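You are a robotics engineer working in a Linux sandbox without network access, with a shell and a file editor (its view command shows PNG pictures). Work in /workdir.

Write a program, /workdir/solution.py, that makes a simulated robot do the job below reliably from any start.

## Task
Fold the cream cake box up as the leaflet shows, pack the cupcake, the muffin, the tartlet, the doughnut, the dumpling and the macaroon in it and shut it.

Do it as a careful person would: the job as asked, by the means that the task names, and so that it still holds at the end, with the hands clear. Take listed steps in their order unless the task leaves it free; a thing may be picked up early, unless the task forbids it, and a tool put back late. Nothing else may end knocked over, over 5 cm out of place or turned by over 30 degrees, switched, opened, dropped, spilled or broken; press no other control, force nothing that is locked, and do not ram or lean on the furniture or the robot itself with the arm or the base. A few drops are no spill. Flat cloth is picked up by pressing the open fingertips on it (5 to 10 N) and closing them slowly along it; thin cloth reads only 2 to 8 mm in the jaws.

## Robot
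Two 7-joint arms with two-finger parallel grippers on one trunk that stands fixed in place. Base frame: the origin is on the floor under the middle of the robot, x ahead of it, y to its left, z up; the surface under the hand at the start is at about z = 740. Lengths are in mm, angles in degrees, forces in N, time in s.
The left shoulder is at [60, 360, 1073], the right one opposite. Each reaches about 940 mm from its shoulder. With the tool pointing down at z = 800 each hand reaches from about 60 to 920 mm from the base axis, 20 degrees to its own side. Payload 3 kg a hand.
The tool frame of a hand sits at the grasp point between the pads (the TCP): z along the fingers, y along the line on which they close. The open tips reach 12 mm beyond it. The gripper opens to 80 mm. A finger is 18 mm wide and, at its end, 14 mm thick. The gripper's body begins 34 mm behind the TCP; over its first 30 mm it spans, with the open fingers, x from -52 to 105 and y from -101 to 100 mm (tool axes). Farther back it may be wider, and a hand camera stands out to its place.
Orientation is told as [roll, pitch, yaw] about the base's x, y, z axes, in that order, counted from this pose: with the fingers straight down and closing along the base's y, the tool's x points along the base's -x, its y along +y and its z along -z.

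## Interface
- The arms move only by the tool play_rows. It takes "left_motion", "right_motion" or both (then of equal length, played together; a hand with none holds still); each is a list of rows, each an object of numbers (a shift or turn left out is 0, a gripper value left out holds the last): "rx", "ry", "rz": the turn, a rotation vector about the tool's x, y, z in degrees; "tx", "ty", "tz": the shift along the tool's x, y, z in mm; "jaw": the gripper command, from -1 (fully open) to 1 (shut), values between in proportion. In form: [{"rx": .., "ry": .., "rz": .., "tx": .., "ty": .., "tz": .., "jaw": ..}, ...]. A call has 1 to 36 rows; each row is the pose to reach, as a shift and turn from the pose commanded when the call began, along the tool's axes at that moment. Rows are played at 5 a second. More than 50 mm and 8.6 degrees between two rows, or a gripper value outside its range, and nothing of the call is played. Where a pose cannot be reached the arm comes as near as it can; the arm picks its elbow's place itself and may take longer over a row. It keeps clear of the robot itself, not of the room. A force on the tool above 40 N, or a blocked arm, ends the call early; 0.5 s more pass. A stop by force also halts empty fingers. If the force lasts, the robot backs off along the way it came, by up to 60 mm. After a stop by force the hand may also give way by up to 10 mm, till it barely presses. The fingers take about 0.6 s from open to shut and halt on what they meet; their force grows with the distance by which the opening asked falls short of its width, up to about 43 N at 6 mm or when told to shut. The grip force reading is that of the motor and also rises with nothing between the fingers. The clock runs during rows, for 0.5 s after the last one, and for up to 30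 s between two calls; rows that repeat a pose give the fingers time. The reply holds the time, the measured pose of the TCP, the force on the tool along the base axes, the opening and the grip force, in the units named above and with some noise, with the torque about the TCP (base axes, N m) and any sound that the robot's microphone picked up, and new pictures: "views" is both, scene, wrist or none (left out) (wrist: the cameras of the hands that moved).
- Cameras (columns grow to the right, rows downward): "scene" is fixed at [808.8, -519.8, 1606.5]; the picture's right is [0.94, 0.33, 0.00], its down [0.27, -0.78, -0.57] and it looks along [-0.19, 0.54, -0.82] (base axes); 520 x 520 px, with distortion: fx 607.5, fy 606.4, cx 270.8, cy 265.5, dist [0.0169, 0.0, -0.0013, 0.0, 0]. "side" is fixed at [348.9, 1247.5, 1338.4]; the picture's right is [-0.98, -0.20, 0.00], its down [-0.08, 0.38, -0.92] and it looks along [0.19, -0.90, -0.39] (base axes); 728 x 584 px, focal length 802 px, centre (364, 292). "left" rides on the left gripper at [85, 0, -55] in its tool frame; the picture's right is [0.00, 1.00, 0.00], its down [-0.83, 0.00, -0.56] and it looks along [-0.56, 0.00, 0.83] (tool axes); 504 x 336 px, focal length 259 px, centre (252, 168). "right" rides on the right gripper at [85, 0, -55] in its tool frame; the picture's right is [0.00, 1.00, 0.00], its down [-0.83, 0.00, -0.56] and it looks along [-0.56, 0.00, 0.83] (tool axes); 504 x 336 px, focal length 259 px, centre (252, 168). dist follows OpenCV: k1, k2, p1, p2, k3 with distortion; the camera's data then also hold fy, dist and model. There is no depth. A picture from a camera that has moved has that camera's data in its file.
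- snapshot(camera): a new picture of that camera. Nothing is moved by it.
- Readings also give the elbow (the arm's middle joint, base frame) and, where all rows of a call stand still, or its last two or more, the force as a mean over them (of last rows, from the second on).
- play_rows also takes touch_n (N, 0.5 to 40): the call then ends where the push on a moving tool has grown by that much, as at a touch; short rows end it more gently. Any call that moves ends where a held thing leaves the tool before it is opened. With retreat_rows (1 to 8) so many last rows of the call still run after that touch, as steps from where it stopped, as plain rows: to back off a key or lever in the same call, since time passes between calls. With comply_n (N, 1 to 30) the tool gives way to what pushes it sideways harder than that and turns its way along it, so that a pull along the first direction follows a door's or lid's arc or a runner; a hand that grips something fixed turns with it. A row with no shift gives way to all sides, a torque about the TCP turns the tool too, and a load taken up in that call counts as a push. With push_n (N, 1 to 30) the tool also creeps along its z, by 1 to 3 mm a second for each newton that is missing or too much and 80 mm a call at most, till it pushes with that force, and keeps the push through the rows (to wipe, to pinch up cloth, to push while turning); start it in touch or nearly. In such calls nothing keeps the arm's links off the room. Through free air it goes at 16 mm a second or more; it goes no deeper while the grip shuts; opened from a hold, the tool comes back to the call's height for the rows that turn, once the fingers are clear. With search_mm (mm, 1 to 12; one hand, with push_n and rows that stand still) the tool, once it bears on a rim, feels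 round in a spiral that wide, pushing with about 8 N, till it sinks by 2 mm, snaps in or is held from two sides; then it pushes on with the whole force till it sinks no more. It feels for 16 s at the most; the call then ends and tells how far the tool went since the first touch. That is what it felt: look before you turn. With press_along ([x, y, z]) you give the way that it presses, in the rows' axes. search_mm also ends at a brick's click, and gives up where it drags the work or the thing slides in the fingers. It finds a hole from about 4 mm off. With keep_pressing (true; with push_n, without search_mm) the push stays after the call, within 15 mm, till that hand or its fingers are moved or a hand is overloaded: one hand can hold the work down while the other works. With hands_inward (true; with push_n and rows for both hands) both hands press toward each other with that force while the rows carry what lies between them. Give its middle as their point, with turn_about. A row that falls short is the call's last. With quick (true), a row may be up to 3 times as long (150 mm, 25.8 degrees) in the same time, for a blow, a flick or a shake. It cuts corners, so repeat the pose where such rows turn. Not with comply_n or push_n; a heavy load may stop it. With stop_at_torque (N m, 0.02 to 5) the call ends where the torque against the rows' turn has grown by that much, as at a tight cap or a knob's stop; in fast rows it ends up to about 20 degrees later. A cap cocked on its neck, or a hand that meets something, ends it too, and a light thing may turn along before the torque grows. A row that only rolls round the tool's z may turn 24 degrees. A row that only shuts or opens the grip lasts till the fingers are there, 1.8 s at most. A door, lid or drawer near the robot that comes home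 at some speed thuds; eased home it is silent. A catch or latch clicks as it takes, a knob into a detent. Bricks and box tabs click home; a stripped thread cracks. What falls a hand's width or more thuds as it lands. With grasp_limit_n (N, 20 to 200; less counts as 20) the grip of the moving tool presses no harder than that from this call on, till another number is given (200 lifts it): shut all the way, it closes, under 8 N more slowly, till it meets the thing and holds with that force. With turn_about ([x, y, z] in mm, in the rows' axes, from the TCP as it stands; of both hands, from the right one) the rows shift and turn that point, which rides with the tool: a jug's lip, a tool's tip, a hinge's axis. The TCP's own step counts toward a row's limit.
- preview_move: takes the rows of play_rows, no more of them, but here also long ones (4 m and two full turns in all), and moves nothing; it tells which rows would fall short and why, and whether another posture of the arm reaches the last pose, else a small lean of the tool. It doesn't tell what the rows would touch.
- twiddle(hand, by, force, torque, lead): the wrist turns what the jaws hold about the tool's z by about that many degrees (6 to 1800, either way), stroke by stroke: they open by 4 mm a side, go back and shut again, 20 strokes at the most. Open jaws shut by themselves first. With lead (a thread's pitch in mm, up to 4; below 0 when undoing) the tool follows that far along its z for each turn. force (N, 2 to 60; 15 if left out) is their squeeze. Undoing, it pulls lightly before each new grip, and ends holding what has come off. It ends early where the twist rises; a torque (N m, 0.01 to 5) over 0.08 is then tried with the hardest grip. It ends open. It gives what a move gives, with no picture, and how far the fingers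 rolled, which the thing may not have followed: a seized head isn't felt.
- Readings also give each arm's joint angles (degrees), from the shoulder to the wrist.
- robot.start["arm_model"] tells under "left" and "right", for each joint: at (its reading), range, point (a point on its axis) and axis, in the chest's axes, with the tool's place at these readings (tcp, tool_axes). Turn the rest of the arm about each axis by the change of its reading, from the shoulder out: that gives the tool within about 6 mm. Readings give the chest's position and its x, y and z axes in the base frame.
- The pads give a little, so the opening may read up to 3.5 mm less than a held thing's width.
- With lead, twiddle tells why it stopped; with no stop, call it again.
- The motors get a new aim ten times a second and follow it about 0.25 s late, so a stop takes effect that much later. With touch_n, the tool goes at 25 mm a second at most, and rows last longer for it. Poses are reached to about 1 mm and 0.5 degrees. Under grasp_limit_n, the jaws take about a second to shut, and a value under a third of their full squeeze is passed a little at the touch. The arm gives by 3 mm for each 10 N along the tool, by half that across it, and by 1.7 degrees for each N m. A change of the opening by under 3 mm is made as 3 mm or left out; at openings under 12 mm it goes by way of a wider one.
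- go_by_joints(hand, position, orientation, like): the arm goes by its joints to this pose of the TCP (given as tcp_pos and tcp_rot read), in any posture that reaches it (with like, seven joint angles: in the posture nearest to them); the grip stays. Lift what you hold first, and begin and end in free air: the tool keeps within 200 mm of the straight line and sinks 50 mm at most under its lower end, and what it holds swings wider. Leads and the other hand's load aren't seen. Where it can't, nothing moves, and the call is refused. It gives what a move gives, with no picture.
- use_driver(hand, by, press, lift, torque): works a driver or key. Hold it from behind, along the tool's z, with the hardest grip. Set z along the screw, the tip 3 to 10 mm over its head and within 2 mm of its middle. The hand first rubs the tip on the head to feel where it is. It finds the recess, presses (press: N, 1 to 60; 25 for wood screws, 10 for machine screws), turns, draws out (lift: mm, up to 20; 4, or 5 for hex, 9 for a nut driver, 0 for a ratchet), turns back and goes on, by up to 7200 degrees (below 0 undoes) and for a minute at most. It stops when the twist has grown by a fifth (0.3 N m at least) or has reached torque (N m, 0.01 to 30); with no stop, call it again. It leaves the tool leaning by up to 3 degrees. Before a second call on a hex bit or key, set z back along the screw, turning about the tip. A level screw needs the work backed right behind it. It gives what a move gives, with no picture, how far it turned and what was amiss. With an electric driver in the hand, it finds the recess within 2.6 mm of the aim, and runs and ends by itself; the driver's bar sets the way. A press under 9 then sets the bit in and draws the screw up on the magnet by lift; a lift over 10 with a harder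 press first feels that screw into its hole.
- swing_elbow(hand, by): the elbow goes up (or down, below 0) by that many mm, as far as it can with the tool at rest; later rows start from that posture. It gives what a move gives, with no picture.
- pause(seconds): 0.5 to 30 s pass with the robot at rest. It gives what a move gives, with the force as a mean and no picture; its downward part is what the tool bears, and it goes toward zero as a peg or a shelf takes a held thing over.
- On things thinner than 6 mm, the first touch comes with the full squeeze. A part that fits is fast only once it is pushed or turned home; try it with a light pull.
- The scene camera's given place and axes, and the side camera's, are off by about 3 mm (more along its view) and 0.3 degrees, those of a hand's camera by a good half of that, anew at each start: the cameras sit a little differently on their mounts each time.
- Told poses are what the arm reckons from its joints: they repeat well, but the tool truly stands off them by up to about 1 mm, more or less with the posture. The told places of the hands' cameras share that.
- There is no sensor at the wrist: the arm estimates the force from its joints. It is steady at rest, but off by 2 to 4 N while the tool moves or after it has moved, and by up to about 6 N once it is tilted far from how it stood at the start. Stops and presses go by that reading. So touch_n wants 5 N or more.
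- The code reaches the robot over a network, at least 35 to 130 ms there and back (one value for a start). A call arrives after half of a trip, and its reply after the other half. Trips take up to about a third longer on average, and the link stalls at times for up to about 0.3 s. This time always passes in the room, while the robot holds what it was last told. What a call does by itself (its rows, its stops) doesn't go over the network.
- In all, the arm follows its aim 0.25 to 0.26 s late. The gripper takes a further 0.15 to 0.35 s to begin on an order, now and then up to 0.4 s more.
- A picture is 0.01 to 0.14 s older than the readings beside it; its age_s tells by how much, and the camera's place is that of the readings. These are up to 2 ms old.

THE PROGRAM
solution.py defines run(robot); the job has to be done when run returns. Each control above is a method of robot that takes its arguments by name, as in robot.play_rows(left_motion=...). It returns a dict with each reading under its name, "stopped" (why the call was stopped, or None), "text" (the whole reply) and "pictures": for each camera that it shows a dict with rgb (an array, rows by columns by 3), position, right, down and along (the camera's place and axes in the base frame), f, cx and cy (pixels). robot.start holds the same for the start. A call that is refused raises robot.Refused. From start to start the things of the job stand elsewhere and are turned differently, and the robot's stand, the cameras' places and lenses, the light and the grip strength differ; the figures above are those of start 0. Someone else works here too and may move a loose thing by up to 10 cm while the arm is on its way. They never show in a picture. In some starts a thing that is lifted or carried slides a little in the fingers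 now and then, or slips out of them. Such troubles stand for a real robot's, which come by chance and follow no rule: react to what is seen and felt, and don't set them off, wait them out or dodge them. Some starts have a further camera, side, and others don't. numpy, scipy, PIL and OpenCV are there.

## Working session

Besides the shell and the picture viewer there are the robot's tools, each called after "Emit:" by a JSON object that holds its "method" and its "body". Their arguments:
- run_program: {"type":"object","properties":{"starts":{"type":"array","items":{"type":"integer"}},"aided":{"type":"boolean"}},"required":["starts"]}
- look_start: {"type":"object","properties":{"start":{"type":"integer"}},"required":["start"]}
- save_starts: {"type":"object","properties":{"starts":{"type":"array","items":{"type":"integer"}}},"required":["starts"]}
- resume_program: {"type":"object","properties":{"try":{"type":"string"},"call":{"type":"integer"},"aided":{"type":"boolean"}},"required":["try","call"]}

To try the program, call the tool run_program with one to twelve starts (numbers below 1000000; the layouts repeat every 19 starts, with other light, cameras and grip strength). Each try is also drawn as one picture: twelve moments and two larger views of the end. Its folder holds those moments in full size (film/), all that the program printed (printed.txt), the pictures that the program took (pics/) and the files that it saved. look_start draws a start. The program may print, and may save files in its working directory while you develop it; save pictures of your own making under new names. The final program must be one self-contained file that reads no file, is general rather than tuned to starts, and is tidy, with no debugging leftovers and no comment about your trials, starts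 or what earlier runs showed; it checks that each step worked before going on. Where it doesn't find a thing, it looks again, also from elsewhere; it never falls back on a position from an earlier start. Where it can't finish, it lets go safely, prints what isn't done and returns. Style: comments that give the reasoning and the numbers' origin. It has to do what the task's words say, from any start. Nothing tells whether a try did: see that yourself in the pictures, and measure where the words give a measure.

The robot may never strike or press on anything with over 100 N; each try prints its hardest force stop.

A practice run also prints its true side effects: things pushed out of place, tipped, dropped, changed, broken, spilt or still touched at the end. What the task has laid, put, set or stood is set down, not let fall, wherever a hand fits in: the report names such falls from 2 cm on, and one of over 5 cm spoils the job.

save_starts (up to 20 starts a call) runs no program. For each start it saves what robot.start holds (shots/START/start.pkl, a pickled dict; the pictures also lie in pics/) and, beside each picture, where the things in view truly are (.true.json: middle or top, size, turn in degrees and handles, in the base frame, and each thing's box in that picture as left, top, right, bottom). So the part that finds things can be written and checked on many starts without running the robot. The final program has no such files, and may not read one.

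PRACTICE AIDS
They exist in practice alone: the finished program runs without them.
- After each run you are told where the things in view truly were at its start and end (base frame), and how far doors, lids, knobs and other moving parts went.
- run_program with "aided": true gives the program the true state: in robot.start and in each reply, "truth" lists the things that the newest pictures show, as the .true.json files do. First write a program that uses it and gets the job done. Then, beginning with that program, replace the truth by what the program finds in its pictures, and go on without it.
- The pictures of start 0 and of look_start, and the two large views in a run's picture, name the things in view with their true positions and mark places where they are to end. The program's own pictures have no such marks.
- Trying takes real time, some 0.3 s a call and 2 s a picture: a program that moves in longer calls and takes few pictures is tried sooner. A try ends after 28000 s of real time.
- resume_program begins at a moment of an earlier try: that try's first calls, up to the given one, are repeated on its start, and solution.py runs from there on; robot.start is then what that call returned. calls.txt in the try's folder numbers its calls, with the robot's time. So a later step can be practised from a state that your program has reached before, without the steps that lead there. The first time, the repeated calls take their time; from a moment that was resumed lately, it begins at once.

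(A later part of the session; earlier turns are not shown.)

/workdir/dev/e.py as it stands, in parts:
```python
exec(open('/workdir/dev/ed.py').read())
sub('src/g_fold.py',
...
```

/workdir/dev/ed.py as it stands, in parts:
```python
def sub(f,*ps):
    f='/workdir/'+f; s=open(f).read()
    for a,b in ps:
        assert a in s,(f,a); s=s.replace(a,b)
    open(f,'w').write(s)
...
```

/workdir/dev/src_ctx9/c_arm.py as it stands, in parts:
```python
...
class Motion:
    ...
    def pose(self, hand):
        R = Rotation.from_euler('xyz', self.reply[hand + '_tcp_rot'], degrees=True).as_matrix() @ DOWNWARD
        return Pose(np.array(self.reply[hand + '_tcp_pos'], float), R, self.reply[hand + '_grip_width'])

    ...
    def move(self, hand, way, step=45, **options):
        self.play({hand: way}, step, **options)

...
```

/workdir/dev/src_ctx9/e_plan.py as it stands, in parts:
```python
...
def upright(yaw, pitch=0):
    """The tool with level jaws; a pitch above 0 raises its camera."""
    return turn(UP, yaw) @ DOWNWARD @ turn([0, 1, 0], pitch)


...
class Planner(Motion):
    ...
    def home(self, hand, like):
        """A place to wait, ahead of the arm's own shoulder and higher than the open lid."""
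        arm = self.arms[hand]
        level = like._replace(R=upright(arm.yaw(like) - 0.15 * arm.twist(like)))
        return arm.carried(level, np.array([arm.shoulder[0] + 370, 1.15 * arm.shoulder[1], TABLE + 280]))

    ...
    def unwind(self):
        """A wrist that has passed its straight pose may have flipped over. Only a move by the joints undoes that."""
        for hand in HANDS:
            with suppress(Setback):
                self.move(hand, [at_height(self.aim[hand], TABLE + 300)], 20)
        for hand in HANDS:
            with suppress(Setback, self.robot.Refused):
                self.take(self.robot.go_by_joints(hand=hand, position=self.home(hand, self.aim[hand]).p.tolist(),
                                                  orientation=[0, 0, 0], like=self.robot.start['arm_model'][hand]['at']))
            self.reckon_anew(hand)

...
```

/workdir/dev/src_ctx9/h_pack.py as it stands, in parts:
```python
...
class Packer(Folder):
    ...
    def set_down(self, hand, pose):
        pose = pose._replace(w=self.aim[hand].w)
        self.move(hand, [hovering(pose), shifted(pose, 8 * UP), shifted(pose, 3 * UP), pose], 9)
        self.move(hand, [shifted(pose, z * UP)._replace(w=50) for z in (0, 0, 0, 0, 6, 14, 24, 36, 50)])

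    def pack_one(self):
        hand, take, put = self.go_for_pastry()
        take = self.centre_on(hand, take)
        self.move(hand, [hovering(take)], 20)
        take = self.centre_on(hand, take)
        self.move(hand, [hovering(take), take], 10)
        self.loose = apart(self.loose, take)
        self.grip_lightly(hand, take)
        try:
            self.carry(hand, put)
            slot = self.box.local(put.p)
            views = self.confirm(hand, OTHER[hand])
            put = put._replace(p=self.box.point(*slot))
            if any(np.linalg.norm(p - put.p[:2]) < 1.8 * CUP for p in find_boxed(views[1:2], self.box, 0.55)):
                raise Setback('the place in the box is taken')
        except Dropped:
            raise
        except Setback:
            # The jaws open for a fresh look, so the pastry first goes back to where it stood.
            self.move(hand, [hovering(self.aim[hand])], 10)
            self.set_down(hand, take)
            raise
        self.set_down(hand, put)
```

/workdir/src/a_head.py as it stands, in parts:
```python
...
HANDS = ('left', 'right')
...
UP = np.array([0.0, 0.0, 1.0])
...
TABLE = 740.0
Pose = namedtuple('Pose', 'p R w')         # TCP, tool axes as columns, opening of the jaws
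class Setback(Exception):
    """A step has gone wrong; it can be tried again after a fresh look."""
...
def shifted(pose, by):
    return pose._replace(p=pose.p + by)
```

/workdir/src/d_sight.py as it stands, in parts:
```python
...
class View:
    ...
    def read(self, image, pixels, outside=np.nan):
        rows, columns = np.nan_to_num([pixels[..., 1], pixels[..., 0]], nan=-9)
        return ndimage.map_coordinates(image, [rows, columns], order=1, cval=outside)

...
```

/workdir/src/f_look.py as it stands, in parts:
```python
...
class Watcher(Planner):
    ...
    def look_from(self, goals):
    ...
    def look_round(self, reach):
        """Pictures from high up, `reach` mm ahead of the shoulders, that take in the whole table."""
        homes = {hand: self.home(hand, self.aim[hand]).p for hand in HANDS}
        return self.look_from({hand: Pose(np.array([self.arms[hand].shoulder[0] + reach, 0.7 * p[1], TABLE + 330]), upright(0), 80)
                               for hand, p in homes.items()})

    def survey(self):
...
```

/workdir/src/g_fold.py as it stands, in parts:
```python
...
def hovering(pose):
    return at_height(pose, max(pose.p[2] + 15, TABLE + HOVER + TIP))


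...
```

```bash
cd /workdir; sed -n '/^== 5 /,/^7 /p' runs/123_start12/log.txt | sed 's/  */ /g' | cut -c1-360
```

```text
== 5 pack_one 
 r 2061.2 [ 205.8 -260.8 21.6] e [-0.2 -0.4 0.6] F [ 1.9 -0.3 0. ] w 57.4 0.0 | oF [-1.4 -0.7 0.6]
 TXT ['stopped in row 12 (right hand): the held thing left the tool; the commanded pose is now the measured one']
 r 2064.4 [ 205.8 -260.9 21.6] e [-0.2 -0.5 0.6] F [ 1.9 -0.4 0. ] w 43.6 1.1 | oF [-1.4 -0.6 0.6]
 TXT ['stopped in row 12 (right hand): the held thing left the tool; the commanded pose is now the measured one']
 r 2070.9 [ 205.8 -260.9 21.6] e [-0.2 -0.5 0.6] F [ 1.9 -0.4 0.1] w 41.5 1.3 | oF [-1.4 -0.6 0.6]
 GRIP doughnut right [ 1.6 -0.8] 0 42.4 41.5 1.6
 TXT ['right hand out of reach, approached as far as the arm can: row 26 (row 26: the arm would meet the other arm; short by 4.0 mm and 0.0 degrees)']
 RECKON right [ 0.8 -3.3 -3.3] 0.2
 TXT ['right hand out of reach, approached as far as the arm can: row 1 (row 1: the arm would meet the other arm; short by 7.0 mm and 0.0 degrees)']
 RECKON right [ -0.1 0. -14.3] 0.0
! Setback: a pose was out of reach
 TXT ['heard: thud']
5 pack_one t2090 v17: food 4+2 ANG ERR {'LLW': (90, 86.0)} real 326
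== 6 pack_one 
 l 2107.7 [ 3.4 9.5 23.9] e [0.4 0.5 0.1] F [-2.6 0. -0.7] w 52.0 0.1 | oF [ 0.5 -2.2 0.3]
 TXT ['stopped in row 12 (left hand): the held thing left the tool; the commanded pose is now the measured one']
 l 2110.5 [ 3.3 9.4 23.9] e [0.3 0.4 0.1] F [-2.5 0.1 -0.7] w 43.4 1.2 | oF [ 0.5 -2.3 0.3]
 TXT ['stopped in row 11 (left hand): the held thing left the tool; the commanded pose is now the measured one']
 l 2117.5 [ 3.3 9.4 23.9] e [0.3 0.4 0.1] F [-2.6 0.1 -0.7] w 40.8 2.3 | oF [ 0.4 -2.2 0.2]
 GRIP doughnut left [0.4 0.5] 0 42.4 40.8 2.3
 confirm v21 [0. 0.] 0.0 FOOD ERR [('doughnut', 22)]
 l 2126.9 [ 0.4 31.9 23.9] e [0.4 0.9 0.1] F [-1. -0.4 0.5] w 40.9 1.6 | oF [2.4 0.4 1.2]
6 pack_one t2140 v22: food 4+2 ANG ERR {'LLW': (90, 86.0)} real 383
== 7 pack_one 
 r 2154.4 [ 4.8 -329.6 22.3] e [1.3 1.2 1.3] F [ 1.5 -0.6 0.8] w 58.0 0.2 | oF [-1.4 -0.1 0.1]
 r 2158.9 [ 4.8 -329.6 22.3] e [1.3 1.2 1.3] F [ 1.6 -0.6 0.7] w 44.5 0.0 | oF [-1.3 -0. 0.1]
 TXT ['stopped in row 12 (right hand): the held thing left the tool; the commanded pose is now the measured one']
 RECKON right [1.4 1.1 1.3] 0.1
 r 2165.4 [ 4.8 -329.6 22.3] e [1.3 1.2 1.3] F [ 1.5 -0.6 0.7] w 41.9 0.8 | oF [-1.2 -0.2 0.2]
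 GRIP tartlet right [ 0.9 -0.7] 0 42.4 41.7 1.0
 confirm v26 [0. 0.] 0.0 ANG ERR {'LLW': (90, 86.0)} FOOD ERR [('tartlet', 53)]
 r 2178.9 [-53. 31. 24.1] e [-0. 0. 0.3] F [ 1.6 -1. 0.4] w 41.7 0.8 | oF [-2.1 0.5 0.8]
7 pack_one t2189 v27: food 3+3 ANG ERR {'LLW': (90, 86.0)} real 432
```

```bash
cd /workdir
python3 - <<'E'
exec(open('/workdir/dev/ed.py').read())
sub('src/e_plan.py',('''        """A place to wait, ahead of the arm's own shoulder and higher than the open lid."""
        arm = self.arms[hand]
''','''        """A place to wait, on the arm's own side, well off the tray and higher than the open lid."""
        arm = self.arms[hand]
        y = max(1.15 * arm.shoulder[1], self.box.origin[1] + 0.9 * arm.shoulder[1], key=abs)
'''),("1.15 * arm.shoulder[1], TABLE + 280]))","y, TABLE + 280]))"))
sub('src/f_look.py',("""        homes = {hand: self.home(hand, self.aim[hand]).p for hand in HANDS}
        return self.look_from({hand: Pose(np.array([self.arms[hand].shoulder[0] + reach, 0.7 * p[1], TABLE + 330]), upright(0), 80)
                               for hand, p in homes.items()})
""","""        return self.look_from({hand: Pose(np.array([arm.shoulder[0] + reach, 0.8 * arm.shoulder[1], TABLE + 330]), upright(0), 80)
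                               for hand, arm in self.arms.items()})
"""))
sub('src/h_pack.py',("""        self.move(hand, [hovering(pose), shifted(pose, 8 * UP), shifted(pose, 3 * UP), pose], 9)
""","""        with suppress(Setback):             # what counts is where the hand gets to
            self.move(hand, [hovering(pose), shifted(pose, 8 * UP), shifted(pose, 3 * UP), pose], 9)
        if np.linalg.norm(self.pose(hand).p - pose.p) > 8:
            raise Setback('the pastry cannot be set down there')
"""),("""                raise Setback('the place in the box is taken')
""","""                raise Setback('the place in the box is taken')
            self.set_down(hand, put)
"""),("""            self.move(hand, [hovering(self.aim[hand])], 10)
            self.set_down(hand, take)
            raise
        self.set_down(hand, put)
""","""            with suppress(Setback):
                self.move(hand, [hovering(self.aim[hand])], 10)
            self.set_down(hand, take)
            raise
"""))
E
python3 dev/mk.py y1 && timeout 550 python3 dev/dry.py 17 11 2>&1 | tail -8 | cut -c1-250
```

```text
===== 17 -> [512. 237.  -7.]  r 0 105 [ 0. 31.]  l 0 -150 [53. 31.]  r 0 150 [-53.  31.]  r 0 75 [  0. -22.]  r 0 135 [ 53. -22.]  r 0 135 [-53. -22.] shut [512.  236.6] -7 t 940.9 cpu 54
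===== 11 -> [624. 237.  -9.]Setback: the hands found no room at the right front ear
 -> [604. 157.  -9.]  r 0 105 [ 0. 31.]  l 0 -150 [53. 31.]  r 0 150 [-53.  31.]  r 0 105 [ -0. -22.]  r 0 135 [ 53. -22.]  r 0 135 [-53. -22.] shut [604.1 157.4] -9 t 979.2 cpu 53
```

```bash
cd /workdir && ls src dev runs | head -150 && wc -l src/*.py solution.py && cat dev/mk.py && cat dev/sm2.sh
```

```text
dev:
a.png
b.png
c.png
crop.py
curl.py
dry.py
dry2_old.py
e.py
e1.py
e2.py
e3.py
e4.py
e5.py
e6.py
e7.py
ed.py
exp.py
feas.py
go.sh
harness.py
kin.py
lg.sh
lib.py
lib0.py
mk.py
mk.sh
mont.png
mont.py
multi.py
ortho.py
over.py
plans.py
prev.pkl
rr.py
sm.sh
sm2.sh
src_ctx4
src_ctx6
src_ctx9
src_diag
stops.py
t.py
t1.py
t2.py
t3.py
t4.py
tile.py
top.py
why.py
x1.py
x10.py
x11.py
x12.py
x13.py
x14.py
x15.py
x16.py
x17.py
x18.py
x19.py
x2.py
x20.py
x21.py
x22.py
x23.py
x24.py
x25.py
x26.py
x3.py
x4.py
x5.py
x6.py
x7.py
x8.py
x9.py
y1.py
y2.py
y3.py
y4.py
y5.py
y6.py
y7.py

runs:
002_start5
003_start4
004_start4
005_start4
006_start4
007_start4
008_start4
009_start4
010_start4
011_start4
012_start4
013_start4
014_start4
015_start4
016_start4
017_start4
018_start4
019_start4
020_start4
021_start4
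022_start4
023_start4
024_start4
025_start4
026_start4
027_start4
028_start4
029_start4
030_start0
031_start0
032_start0
033_start0
034_start0
035_start0
036_start0
037_start0
038_start0
039_start0
040_start0
041_start0
042_start0
043_start0
044_start0
045_start0
046_start0
047_start0
048_start0
049_start0
050_start0
051_start0
052_start0
053_start0
054_start0
055_start0
056_start0
057_start0
058_start0
059_start1
059_start2
059_start4
060_start0
061_start0
062_start0
063_start0
064_start0
    62 src/a_head.py
    98 src/b_box.py
   244 src/c_arm.py
   275 src/d_sight.py
   168 src/e_plan.py
   141 src/f_look.py
   480 src/g_fold.py
   139 src/h_pack.py
   101 src/i_shut.py
    72 src/j_job.py
    14 src/z_run.py
  1880 solution.py
  3674 total
# mk.py experiment [run_folder mark_index]  -> builds solution.py (dev version); prints call number for resume
import sys,glob,pickle,base64,os
src=''.join(open(f).read() for f in sorted(glob.glob('/workdir/src/[a-y]_*.py')))
st=None
if len(sys.argv)>2:
    d=glob.glob(f'/workdir/runs/{sys.argv[2]}')[0]
    st=pickle.load(open(d+'/v%03d.pkl'%int(sys.argv[3][1:]),'rb'))['state'] if sys.argv[3][0]=='v' else pickle.load(open(d+'/marks.pkl','rb'))[int(sys.argv[3])]
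    n=[l.split()[0] for l in open(d+'/calls.txt') if l.split()[0].isdigit() and float(l.split()[1])<=st['t']+0.051 and 'snapshot' not in l and 'preview' not in l]
    print('resume',os.path.basename(d),'call',n[-1],st['name'])
s='\nimport pickle,base64\nSTATE=pickle.loads(base64.b64decode(%r))\n'%base64.b64encode(pickle.dumps(st))
open('/workdir/solution.py','w').write(src+s+open('/workdir/dev/harness.py').read()+open(f'/workdir/dev/{sys.argv[1]}.py').read())
#!/bin/bash
# short summary: only the tags, and the full line around troubles
for d in /workdir/runs/$1*; do echo "=== $(basename $d)"; grep -E '^(!|[0-9])' $d/log.txt | sed 's/fold_//; s/ real [0-9]*//; s/ t[0-9]* v[0-9]*:/:/; s/  */ /g; s/\[ /[/g; s/\. / /g; s/\.\]/]/g; s/Setback: //; s/the force on the tool passed its limit at //; s/the hands found //; s/^\([0-9]*\) \(side\|ear\|on_lid\) [A-Z]*:/\1/; s/pack_one : food//; s/ [LR][FB]E=-[0-9]*//g; s/FW=90 WT=85.*RFE=90/LOCKED/; s/ food 0+6//; s/stopped in row/stop/' | tr -d "'" | sed 's/ ANG ERR {\(\(WT\|FW\|LF\|[LR]BE\): ([^)]*)\(, \)*\)*}//' | cut -c1-${2:-90} | paste -sd'|'; done
```

```bash
cd /workdir && python3 dev/mk.py y1 && cat src/a_head.py src/b_box.py src/c_arm.py
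```

```text
"""Fold the cake box, pack the six pastries and shut the lid."""
import heapq
import re
from collections import namedtuple
from contextlib import suppress
from functools import lru_cache
from itertools import chain, islice, permutations, product

import cv2
import numpy as np
from scipy import ndimage, signal
from scipy.spatial import KDTree
from scipy.spatial.transform import Rotation

HANDS = ('left', 'right')
OTHER = {'left': 'right', 'right': 'left'}
UP = np.array([0.0, 0.0, 1.0])
DOWNWARD = np.diag([-1.0, 1.0, -1.0])      # the tool's axes at roll, pitch and yaw 0
TABLE = 740.0

Pose = namedtuple('Pose', 'p R w')         # TCP, tool axes as columns, opening of the jaws


class Setback(Exception):
    """A step has gone wrong; it can be tried again after a fresh look."""


class Dropped(Setback):
    """The hand does not hold what it should."""


class Unfinished(Exception):
    """A step has failed too often."""


def unit(v):
    v = np.asarray(v, float)
    return v / max(np.linalg.norm(v), 1e-12)


def cos_sin(degrees):
    return np.cos(np.radians(degrees)), np.sin(np.radians(degrees))


def bearing(v):
    return np.degrees(np.arctan2(v[1], v[0]))


def wrap(degrees):
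    return (degrees + 180) % 360 - 180


def turn(axis, degrees):
    x, y, z = unit(axis)
    c, s = cos_sin(degrees)
    K = np.array([[0, -z, y], [z, 0, -x], [-y, x, 0]])
    return np.eye(3) + s * K + (1 - c) * K @ K


def shifted(pose, by):
    return pose._replace(p=pose.p + by)


# ---------------------------------------------------------------------------- the box
# Box frame: the origin is on the table under the middle of the floor, v points to the lid,
# u to the right side (away from the robot), z up. The cut is measured off the flat blank.
CARD = 2.8
Panel = namedtuple('Panel', 'parent hinge out length outline')


def make_panels():
    panels = {}

    def add(name, parent, hinge, out, length, outline):
        panels[name] = Panel(parent, np.r_[hinge, CARD / 2], np.r_[out, 0.0], length, np.array(outline, float))

    def across(half):
        return half + [(-u, v) for u, v in reversed(half)]

    add('floor', None, (0, 0), (0, 1), 0, across([(99, -76.5), (99, 76.5)]))
    add('front wall', 'floor', (0, -76.5), (0, -1), 43.1, across([(99, -119.6), (99, -76.5)]))
    add('wall top', 'front wall', (0, -119.6), (0, -1), 6.7, across([(96, -126.3), (96, -119.6)]))
    add('inner wall', 'wall top', (0, -126.3), (0, -1), 41.3, across([(93.5, -167.6), (96, -126.3)]))
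    add('back wall', 'floor', (0, 76.5), (0, 1), 43.2, across([(99, 76.5), (99, 119.7)]))
    add('lid', 'back wall', (0, 119.7), (0, 1), 143.8, across([(94.4, 119.7), (94.4, 263.5)]))
    add('lid flap', 'lid', (0, 263.5), (0, 1), 35.5, across([(89, 263.5), (77, 299)]))
    for side, s in (('left', -1), ('right', 1)):
        def mirror(outline):
            return [(s * u, v) for u, v in outline][::s]
        add(side + ' side', 'floor', (s * 99, 0), (s, 0), 43,
            mirror([(99, -74.5), (142, -74.5), (142, 74.5), (99, 74.5)]))
        add(side + ' front ear', side + ' side', (s * 120, -73.3), (0, -1), 56.1,
            mirror([(101, -73.3), (101, -129.4), (129, -129.4), (140, -110), (140, -73.3)]))
        add(side + ' back ear', side + ' side', (s * 120, 73.3), (0, 1), 51.7,
            mirror([(101, 73.3), (140, 73.3), (140, 104), (129.5, 125), (101, 125)]))
        add(side + ' lid wing', 'lid', (s * 94.4, 205), (s, 0), 35.4,
            mirror([(94.4, 126), (108, 131.5), (121, 146), (129.8, 167), (129.8, 244), (94.4, 257)]))
    return panels


PANELS = make_panels()
FRONT = ('front wall', 'wall top', 'inner wall')
LOCKED = (90, 85, 95)                      # these creases' angles with the tabs in their slots
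TRAY = {**dict(zip(FRONT, LOCKED)), 'left side': 89, 'right side': 89, 'left front ear': 90, 'right front ear': 90}
TABS = [np.array([(38, -167.6), (40, -170.7), (68, -170.7), (70, -167.6)]) * [s, 1] for s in (-1, 1)]    # on the inner wall


def along_outline(outline, spacing):
    """Points at about that spacing round a closed outline."""
    return np.vstack([np.linspace(a, b, int(np.linalg.norm(b - a) / spacing) + 1, endpoint=False)
                      for a, b in zip(outline, np.roll(outline, -1, 0))])


class Box:
    """Where the box lies and how far each crease is folded."""

    def __init__(self, x, y, yaw, angles=None):
        self.origin = np.array([x, y, TABLE])
        self.yaw = yaw
        self.axes = turn(UP, yaw)
        self.angles = dict(angles or dict.fromkeys(PANELS, 0.0))

    def bent(self, angles):
        return Box(*self.origin[:2], self.yaw, {**self.angles, **angles})

    def slope(self):
        """How far the lid has come round in all; 180 is shut."""
        return self.angles['back wall'] + self.angles['lid']

    def point(self, u, v, z=0.0):
        return self.origin + self.axes @ [u, v, z]

    def heading(self, degrees):
        return self.axes @ [*cos_sin(degrees), 0]

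    def local(self, p):
        return (p - self.origin) @ self.axes

    def frame(self, name):
        """Turn and shift that take a panel from the flat blank to the base frame."""
        panel = PANELS[name]
        if panel.parent is None:
            return self.axes, self.origin
        R, t = self.frame(panel.parent)
        fold = turn([panel.out[1], -panel.out[0], 0], self.angles[name])
        return R @ fold, t + R @ (panel.hinge - fold @ panel.hinge)

    def crease(self, name):
        """A crease's middle, the way in which its panel points when flat, and the way in which it folds."""
        panel = PANELS[name]
        R, t = self.frame(panel.parent)
        return R @ panel.hinge + t, R @ panel.out, R[:, 2]

    def place(self, name, flat, z=CARD / 2):
        R, t = self.frame(name)
        return np.c_[flat, np.full(len(flat), z)] @ R.T + t

    def rim(self, spacing=10):
        return np.vstack([self.place(name, along_outline(panel.outline, spacing)) for name, panel in PANELS.items()])


# ---------------------------------------------------------------------------- hands and arms
TIP = 12.0             # the fingertips' end along the tool's z
HALF_FINGER = 8.75     # half a finger's width
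FINGER = 14.0          # a fingertip's thickness
# The hand as boxes (x, y and z from-to in tool axes): body, plug, camera with its arm, wrist.
BODY = [(-31, 31, -45, 45, -105, -34), (-26, 26, -80, 80, -105, -34), (-20, 20, -102, 102, -110, -34),
        (-52, -28, -22, 22, -77, -42), (72, 110, -16, 16, -80, -47), (30, 75, -7, 7, -95, -65),
        (-44, 44, -44, 44, -230, -105), (-45, 0, 40, 80, -150, -105), (-12, 12, -84, -44, -126, -105)]
# The whole arm as spheres: on the hand (x, y, z, radius), on the forearm, which bulges to one
# side (back from the wrist, sideways, radius), and two at the elbow.
HAND_BALLS = np.array([(0, y, -72, 42) for y in (-72, -25, 25, 72)] + [(90, 0, -63, 28), (0, -45, -10, 28), (0, 45, -10, 28)]
                      + [(0, 0, z, 47) for z in (-140, -175, -210, -245)])
FOREARM_BALLS = np.array([(0, -9, 52), (0, 35, 52), (0, 82, 50), (50, 95, 34), (95, 88, 32), (140, 80, 32),
                          (180, 50, 44), (220, 0, 56), (275, 0, 56), (330, 0, 56)])
RADII = np.r_[HAND_BALLS[:, 3], FOREARM_BALLS[:, 2], 62, 62]


def hand_boxes(opening, fingers=True):
    """Middles and half sizes of the boxes that make up a hand."""
    boxes = list(BODY)
    for a, b, top, end in ((0, FINGER, -7, TIP), (5, 22, -21, -7), (11, 26, -41, -21)) if fingers else ():
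        a, b = a + opening / 2, b + opening / 2
        boxes += [(-9, 9, a, b, top, end), (-9, 9, -b, -a, top, end)]
    boxes = np.array(boxes, float).reshape(-1, 3, 2)
    return boxes.mean(2), np.diff(boxes)[..., 0] / 2


@lru_cache(None)
def hand_skin(opening):
    points = []
    for middle, half in zip(*hand_boxes(opening)):
        grid = np.stack(np.meshgrid(*[np.linspace(-1, 1, int(h / 9) + 2) for h in half]), -1).reshape(-1, 3)
        points.append(middle + grid[(abs(grid) == 1).any(1)] * half)
    return np.vstack(points)


def hand_points(pose):
    return hand_skin(round(pose.w)) @ pose.R.T + pose.p


def hand_gap(pose, points, fingers=True):
    """Least distance from a hand to some points; 60 stands for anything more."""
    local = (points - pose.p) @ pose.R
    local = local[(abs(local - [30, 0, -110]) < [142, 162, 182]).all(1)]
    if not len(local):
        return 60.0
    middle, half = hand_boxes(pose.w, fingers)
    d = abs(local[:, None] - middle) - half
    return min(60.0, (np.linalg.norm(np.maximum(d, 0), axis=2) + np.minimum(d.max(2), 0)).min())


def lean_and_yaw(R):
    """An orientation as a yaw followed by a lean (a level rotation vector)."""
    axis = np.array([R[1, 2], -R[0, 2], 0])
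    lean = unit(axis) * np.arctan2(np.linalg.norm(axis), -R[2, 2])
    return lean, bearing((R[1, 1] - R[0, 0], -R[1, 0] - R[0, 1]))


class Arm:
    """One arm's kinematics after robot.start['arm_model'], for many poses at once."""

    def __init__(self, start, hand):
        model = start['arm_model'][hand]
        axes, origin = np.array(start['chest axes']).T, np.array(start['chest position'])
        self.at, self.range = np.radians(model['at']), np.radians(model['range'])
        self.points = np.array(model['point']) @ axes.T + origin
        self.axes = np.array([unit(axes @ a) for a in model['axis']])
        self.tool = Pose(axes @ model['tcp'] + origin, axes @ np.array(model['tool_axes']).T, 80)
        self.shoulder = self.points[0]

    def forward(self, q):
        R, t = np.tile(np.eye(3), (len(q), 1, 1)), np.zeros((len(q), 3))
        points, axes = [], []
        for i, (point, axis) in enumerate(zip(self.points, self.axes)):
            points.append(R @ point + t)
            axes.append(R @ axis)
            R = R @ Rotation.from_rotvec(np.outer(q[:, i] - self.at[i], axis)).as_matrix()
            t = points[-1] - R @ point
        return R @ self.tool.p + t, R @ self.tool.R, np.stack(points, 1), np.stack(axes, 1)

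    def easy_yaw(self, p):
        """The yaw at which the last joint stands in the middle of its range."""
        return bearing(p - self.shoulder) + np.sign(self.axes[6, 2]) * np.degrees(self.range[6].mean())

    def twist(self, pose):
        return wrap(lean_and_yaw(pose.R)[1] - self.easy_yaw(pose.p))

    def yaw(self, pose):
        """A pose's yaw, counted the way round that the last joint can go."""
        return self.easy_yaw(pose.p) + self.twist(pose)

    def carried(self, pose, p):
        """The pose taken to another place without turning the last joint."""
        return Pose(p, turn(UP, bearing(p - self.shoulder) - bearing(pose.p - self.shoulder)) @ pose.R, pose.w)

    def solve(self, poses, joints):
        """For each pose: whether it is in reach with 4 degrees to spare, and the arm's spheres there."""
        p, R = np.array([pose.p for pose in poses]), np.array([pose.R for pose in poses])
        q = np.tile(np.radians(joints), (len(p), 1))
        tcp, tool, _, _ = self.forward(q[:1])
        now = Pose(tcp[0], tool[0], 0)
        swing = np.radians(bearing((p - self.shoulder).T) - bearing(now.p - self.shoulder))
        q[:, 0] += np.sign(self.axes[0, 2]) * swing
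        q[:, 6] += np.sign(self.axes[6, 2]) * (np.radians(np.array([self.yaw(x) for x in poses]) - self.yaw(now)) - swing)
        low, high = (self.range + np.radians([4, -4])).T
        low[3] = np.radians(36)            # the arm is stretched out at 27 degrees
        free = np.ones_like(q)             # a joint at its limit leaves the work to the others
        for _ in range(30):
            tcp, tool, points, axes = self.forward(q)
            error = np.c_[(p - tcp) / 300, Rotation.from_matrix(R @ tool.transpose(0, 2, 1)).as_rotvec()]
            size = np.linalg.norm(error, axis=1)
            J = np.concatenate([np.cross(axes, tcp[:, None] - points) / 300, axes], 2) * free[..., None]
            error *= np.minimum(1, 0.3 / (size + 1e-9))[:, None]
            step = J @ np.linalg.solve(J.transpose(0, 2, 1) @ J + 2e-3 * np.eye(6), error[..., None])
            q = np.clip(q + free * step[..., 0], low, high)
            free = np.where((q > low) & (q < high), 1, 0.15)
        wrist, elbow = points[:, 5], points[:, 3]
        back = axes[:, 4] * np.sign((axes[:, 4] * (elbow - wrist)).sum(1))[:, None]
        spheres = ([tcp + tool @ ball[:3] for ball in HAND_BALLS]
                   + [wrist + a * back - b * axes[:, 5] for a, b, _ in FOREARM_BALLS]
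                   + [elbow + k * axes[:, 3] for k in (-50, 50)])
        return size < 0.003, np.stack(spheres, 1)

    def give(self, p, force):
        """How far past its true place the tool must be aimed to exert this force (mm per N, as felt)."""
        R = turn(UP, bearing(p - self.shoulder))
        return R @ np.array([[0.3, 0, 0.17], [0, 0.55, 0], [0.17, 0, 0.5]]) @ R.T @ force


def arm_gap(a, b):
    """Least distance between two arms' spheres; leading axes are kept."""
    d = np.linalg.norm(a[..., :, None, :] - b[..., None, :, :], axis=-1)
    d[..., :9, :9] = np.inf                # hand against hand is left to the finer boxes
    return (d - RADII[:, None] - RADII).min((-1, -2))


def told(base, poses):
    """Poses as the robot wants them: shifts and turns from a base pose, in its axes."""
    rows, last = [], np.zeros(3)
    for pose in poses:
        spin = Rotation.from_matrix(base.R.T @ pose.R).as_rotvec(degrees=True)
        last = min((spin, spin - 360 * unit(spin)), key=lambda r: np.linalg.norm(r - last))
        values = np.r_[(pose.p - base.p) @ base.R, last, np.clip(1 - pose.w / 40, -1, 1)]
        rows.append(dict(zip(('tx', 'ty', 'tz', 'rx', 'ry', 'rz', 'jaw'), values.tolist())))
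    return rows


class Motion:
    """Plays poses given in the base frame and keeps track of what is commanded."""

    def __init__(self, robot):
        self.robot = robot
        self.reply = robot.start
        self.clicks = 0
        self.arms = {hand: Arm(robot.start, hand) for hand in HANDS}
        self.aim = {hand: self.pose(hand) for hand in HANDS}

    def pose(self, hand):
        R = Rotation.from_euler('xyz', self.reply[hand + '_tcp_rot'], degrees=True).as_matrix() @ DOWNWARD
        return Pose(np.array(self.reply[hand + '_tcp_pos'], float), R, self.reply[hand + '_grip_width'])

    def force(self, hand):
        return np.array(self.reply[hand + '_wrist_force'], float)

    def solve(self, hand, poses):
        return self.arms[hand].solve(poses, self.reply[hand + '_joint angles'])

    def rows(self, hand, way, step=45, start=None, degrees=7):
        """Cuts a way into rows of at most so many mm and degrees."""
        arm, rows, a = self.arms[hand], [], start or self.aim[hand]
        for b in way:
            leans = np.array([lean_and_yaw(x.R)[0] for x in (a, b)])
            yaws = np.array([arm.yaw(a), arm.yaw(b)])
            angle = np.hypot(np.degrees(np.linalg.norm(leans[1] - leans[0])), yaws[1] - yaws[0])
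            n = int(np.ceil(max(np.linalg.norm(b.p - a.p) / step, angle / degrees, 1) - 1e-6))
            for k in np.arange(1, n + 1) / n:
                mix = np.array([1 - k, k])
                R = Rotation.from_rotvec(mix @ leans).as_matrix() @ turn(UP, mix @ yaws) @ DOWNWARD
                rows.append(Pose(a.p + k * (b.p - a.p), R, b.w))
            a = b
        return rows

    def braked(self, hand, rows):
        """Adds rows so that the fingertips slow down to 10 mm/s as they near the table: a blow grows with speed."""
        eased = [self.aim[hand]]
        for pose in rows:
            while True:
                high, low = (hand_points(x)[:, 2].min() - TABLE for x in (eased[-1], pose))
                parts = (high - low) / max(2.05, (high - 6) / 2.5)
                if parts <= 1:
                    break
                eased.append(Pose(eased[-1].p + (pose.p - eased[-1].p) / (parts + 0.05), pose.R, pose.w))
            eased.append(pose)
        return eased[1:]

    def play(self, ways, step=45, **options):
        """Takes one hand or both along their ways. A stop, or a row that falls short, is a setback."""
        rows = {hand: self.braked(hand, self.rows(hand, way, step)) for hand, way in ways.items()}
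        count, first = max(map(len, rows.values())), 0
        rows = {hand: poses + [poses[-1]] * (count - len(poses)) for hand, poses in rows.items()}
        while first < count:
            motion = {hand + '_motion': told(self.aim[hand], poses[first:first + 36]) for hand, poses in rows.items()}
            reply = self.robot.play_rows(**motion, **options)
            ended = re.search(r'stopped in row (\d+)', reply['text'])
            first = min(count, first + (max(1, int(ended[1])) if ended else 36))
            self.aim.update({hand: poses[first - 1] for hand, poses in rows.items()})
            self.take(reply, rows)

    def rehearse(self, legs):
        """Asks the robot whether its arms could make these moves, one after the other."""
        states = [dict(self.aim)]
        for hand, way in legs:
            states += [{**states[-1], hand: pose} for pose in self.rows(hand, way, 500, states[-1][hand], 80)]
        motion = {hand + '_motion': told(self.aim[hand], [state[hand] for state in states[1:37]]) for hand, _ in legs}
        try:
            return 'short' not in self.robot.preview_move(**motion)['text']
        except self.robot.Refused:
            return False

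    def reckon_anew(self, hand):
        """An unloaded hand stands within about a millimetre and half a degree of what is commanded."""
        aim, pose = self.aim[hand], self.pose(hand)
        if np.linalg.norm(pose.p - aim.p) > 1.7 or abs(pose.R - aim.R).max() > 0.015:
            self.aim[hand] = pose._replace(w=aim.w)

    def take(self, reply, moved=()):
        self.reply = reply
        self.clicks += reply['text'].count('click')
        trouble = reply['stopped'] or ('a pose was out of reach' if 'out of reach' in reply['text'] else '')
        if trouble:
            # The robot now holds the poses that it got to; an overload also lets the other hand go slack.
            for hand in HANDS:
                if hand in moved or np.linalg.norm(self.force(hand)) < 14:
                    self.reckon_anew(hand)
            # A light grip is often taken for a lost one; the pictures tell whether it is.
            if 'left the tool' not in trouble:
                raise Setback(trouble)

    def move(self, hand, way, step=45, **options):
        self.play({hand: way}, step, **options)

    def wait(self, seconds):
        self.take(self.robot.pause(seconds=seconds))
```

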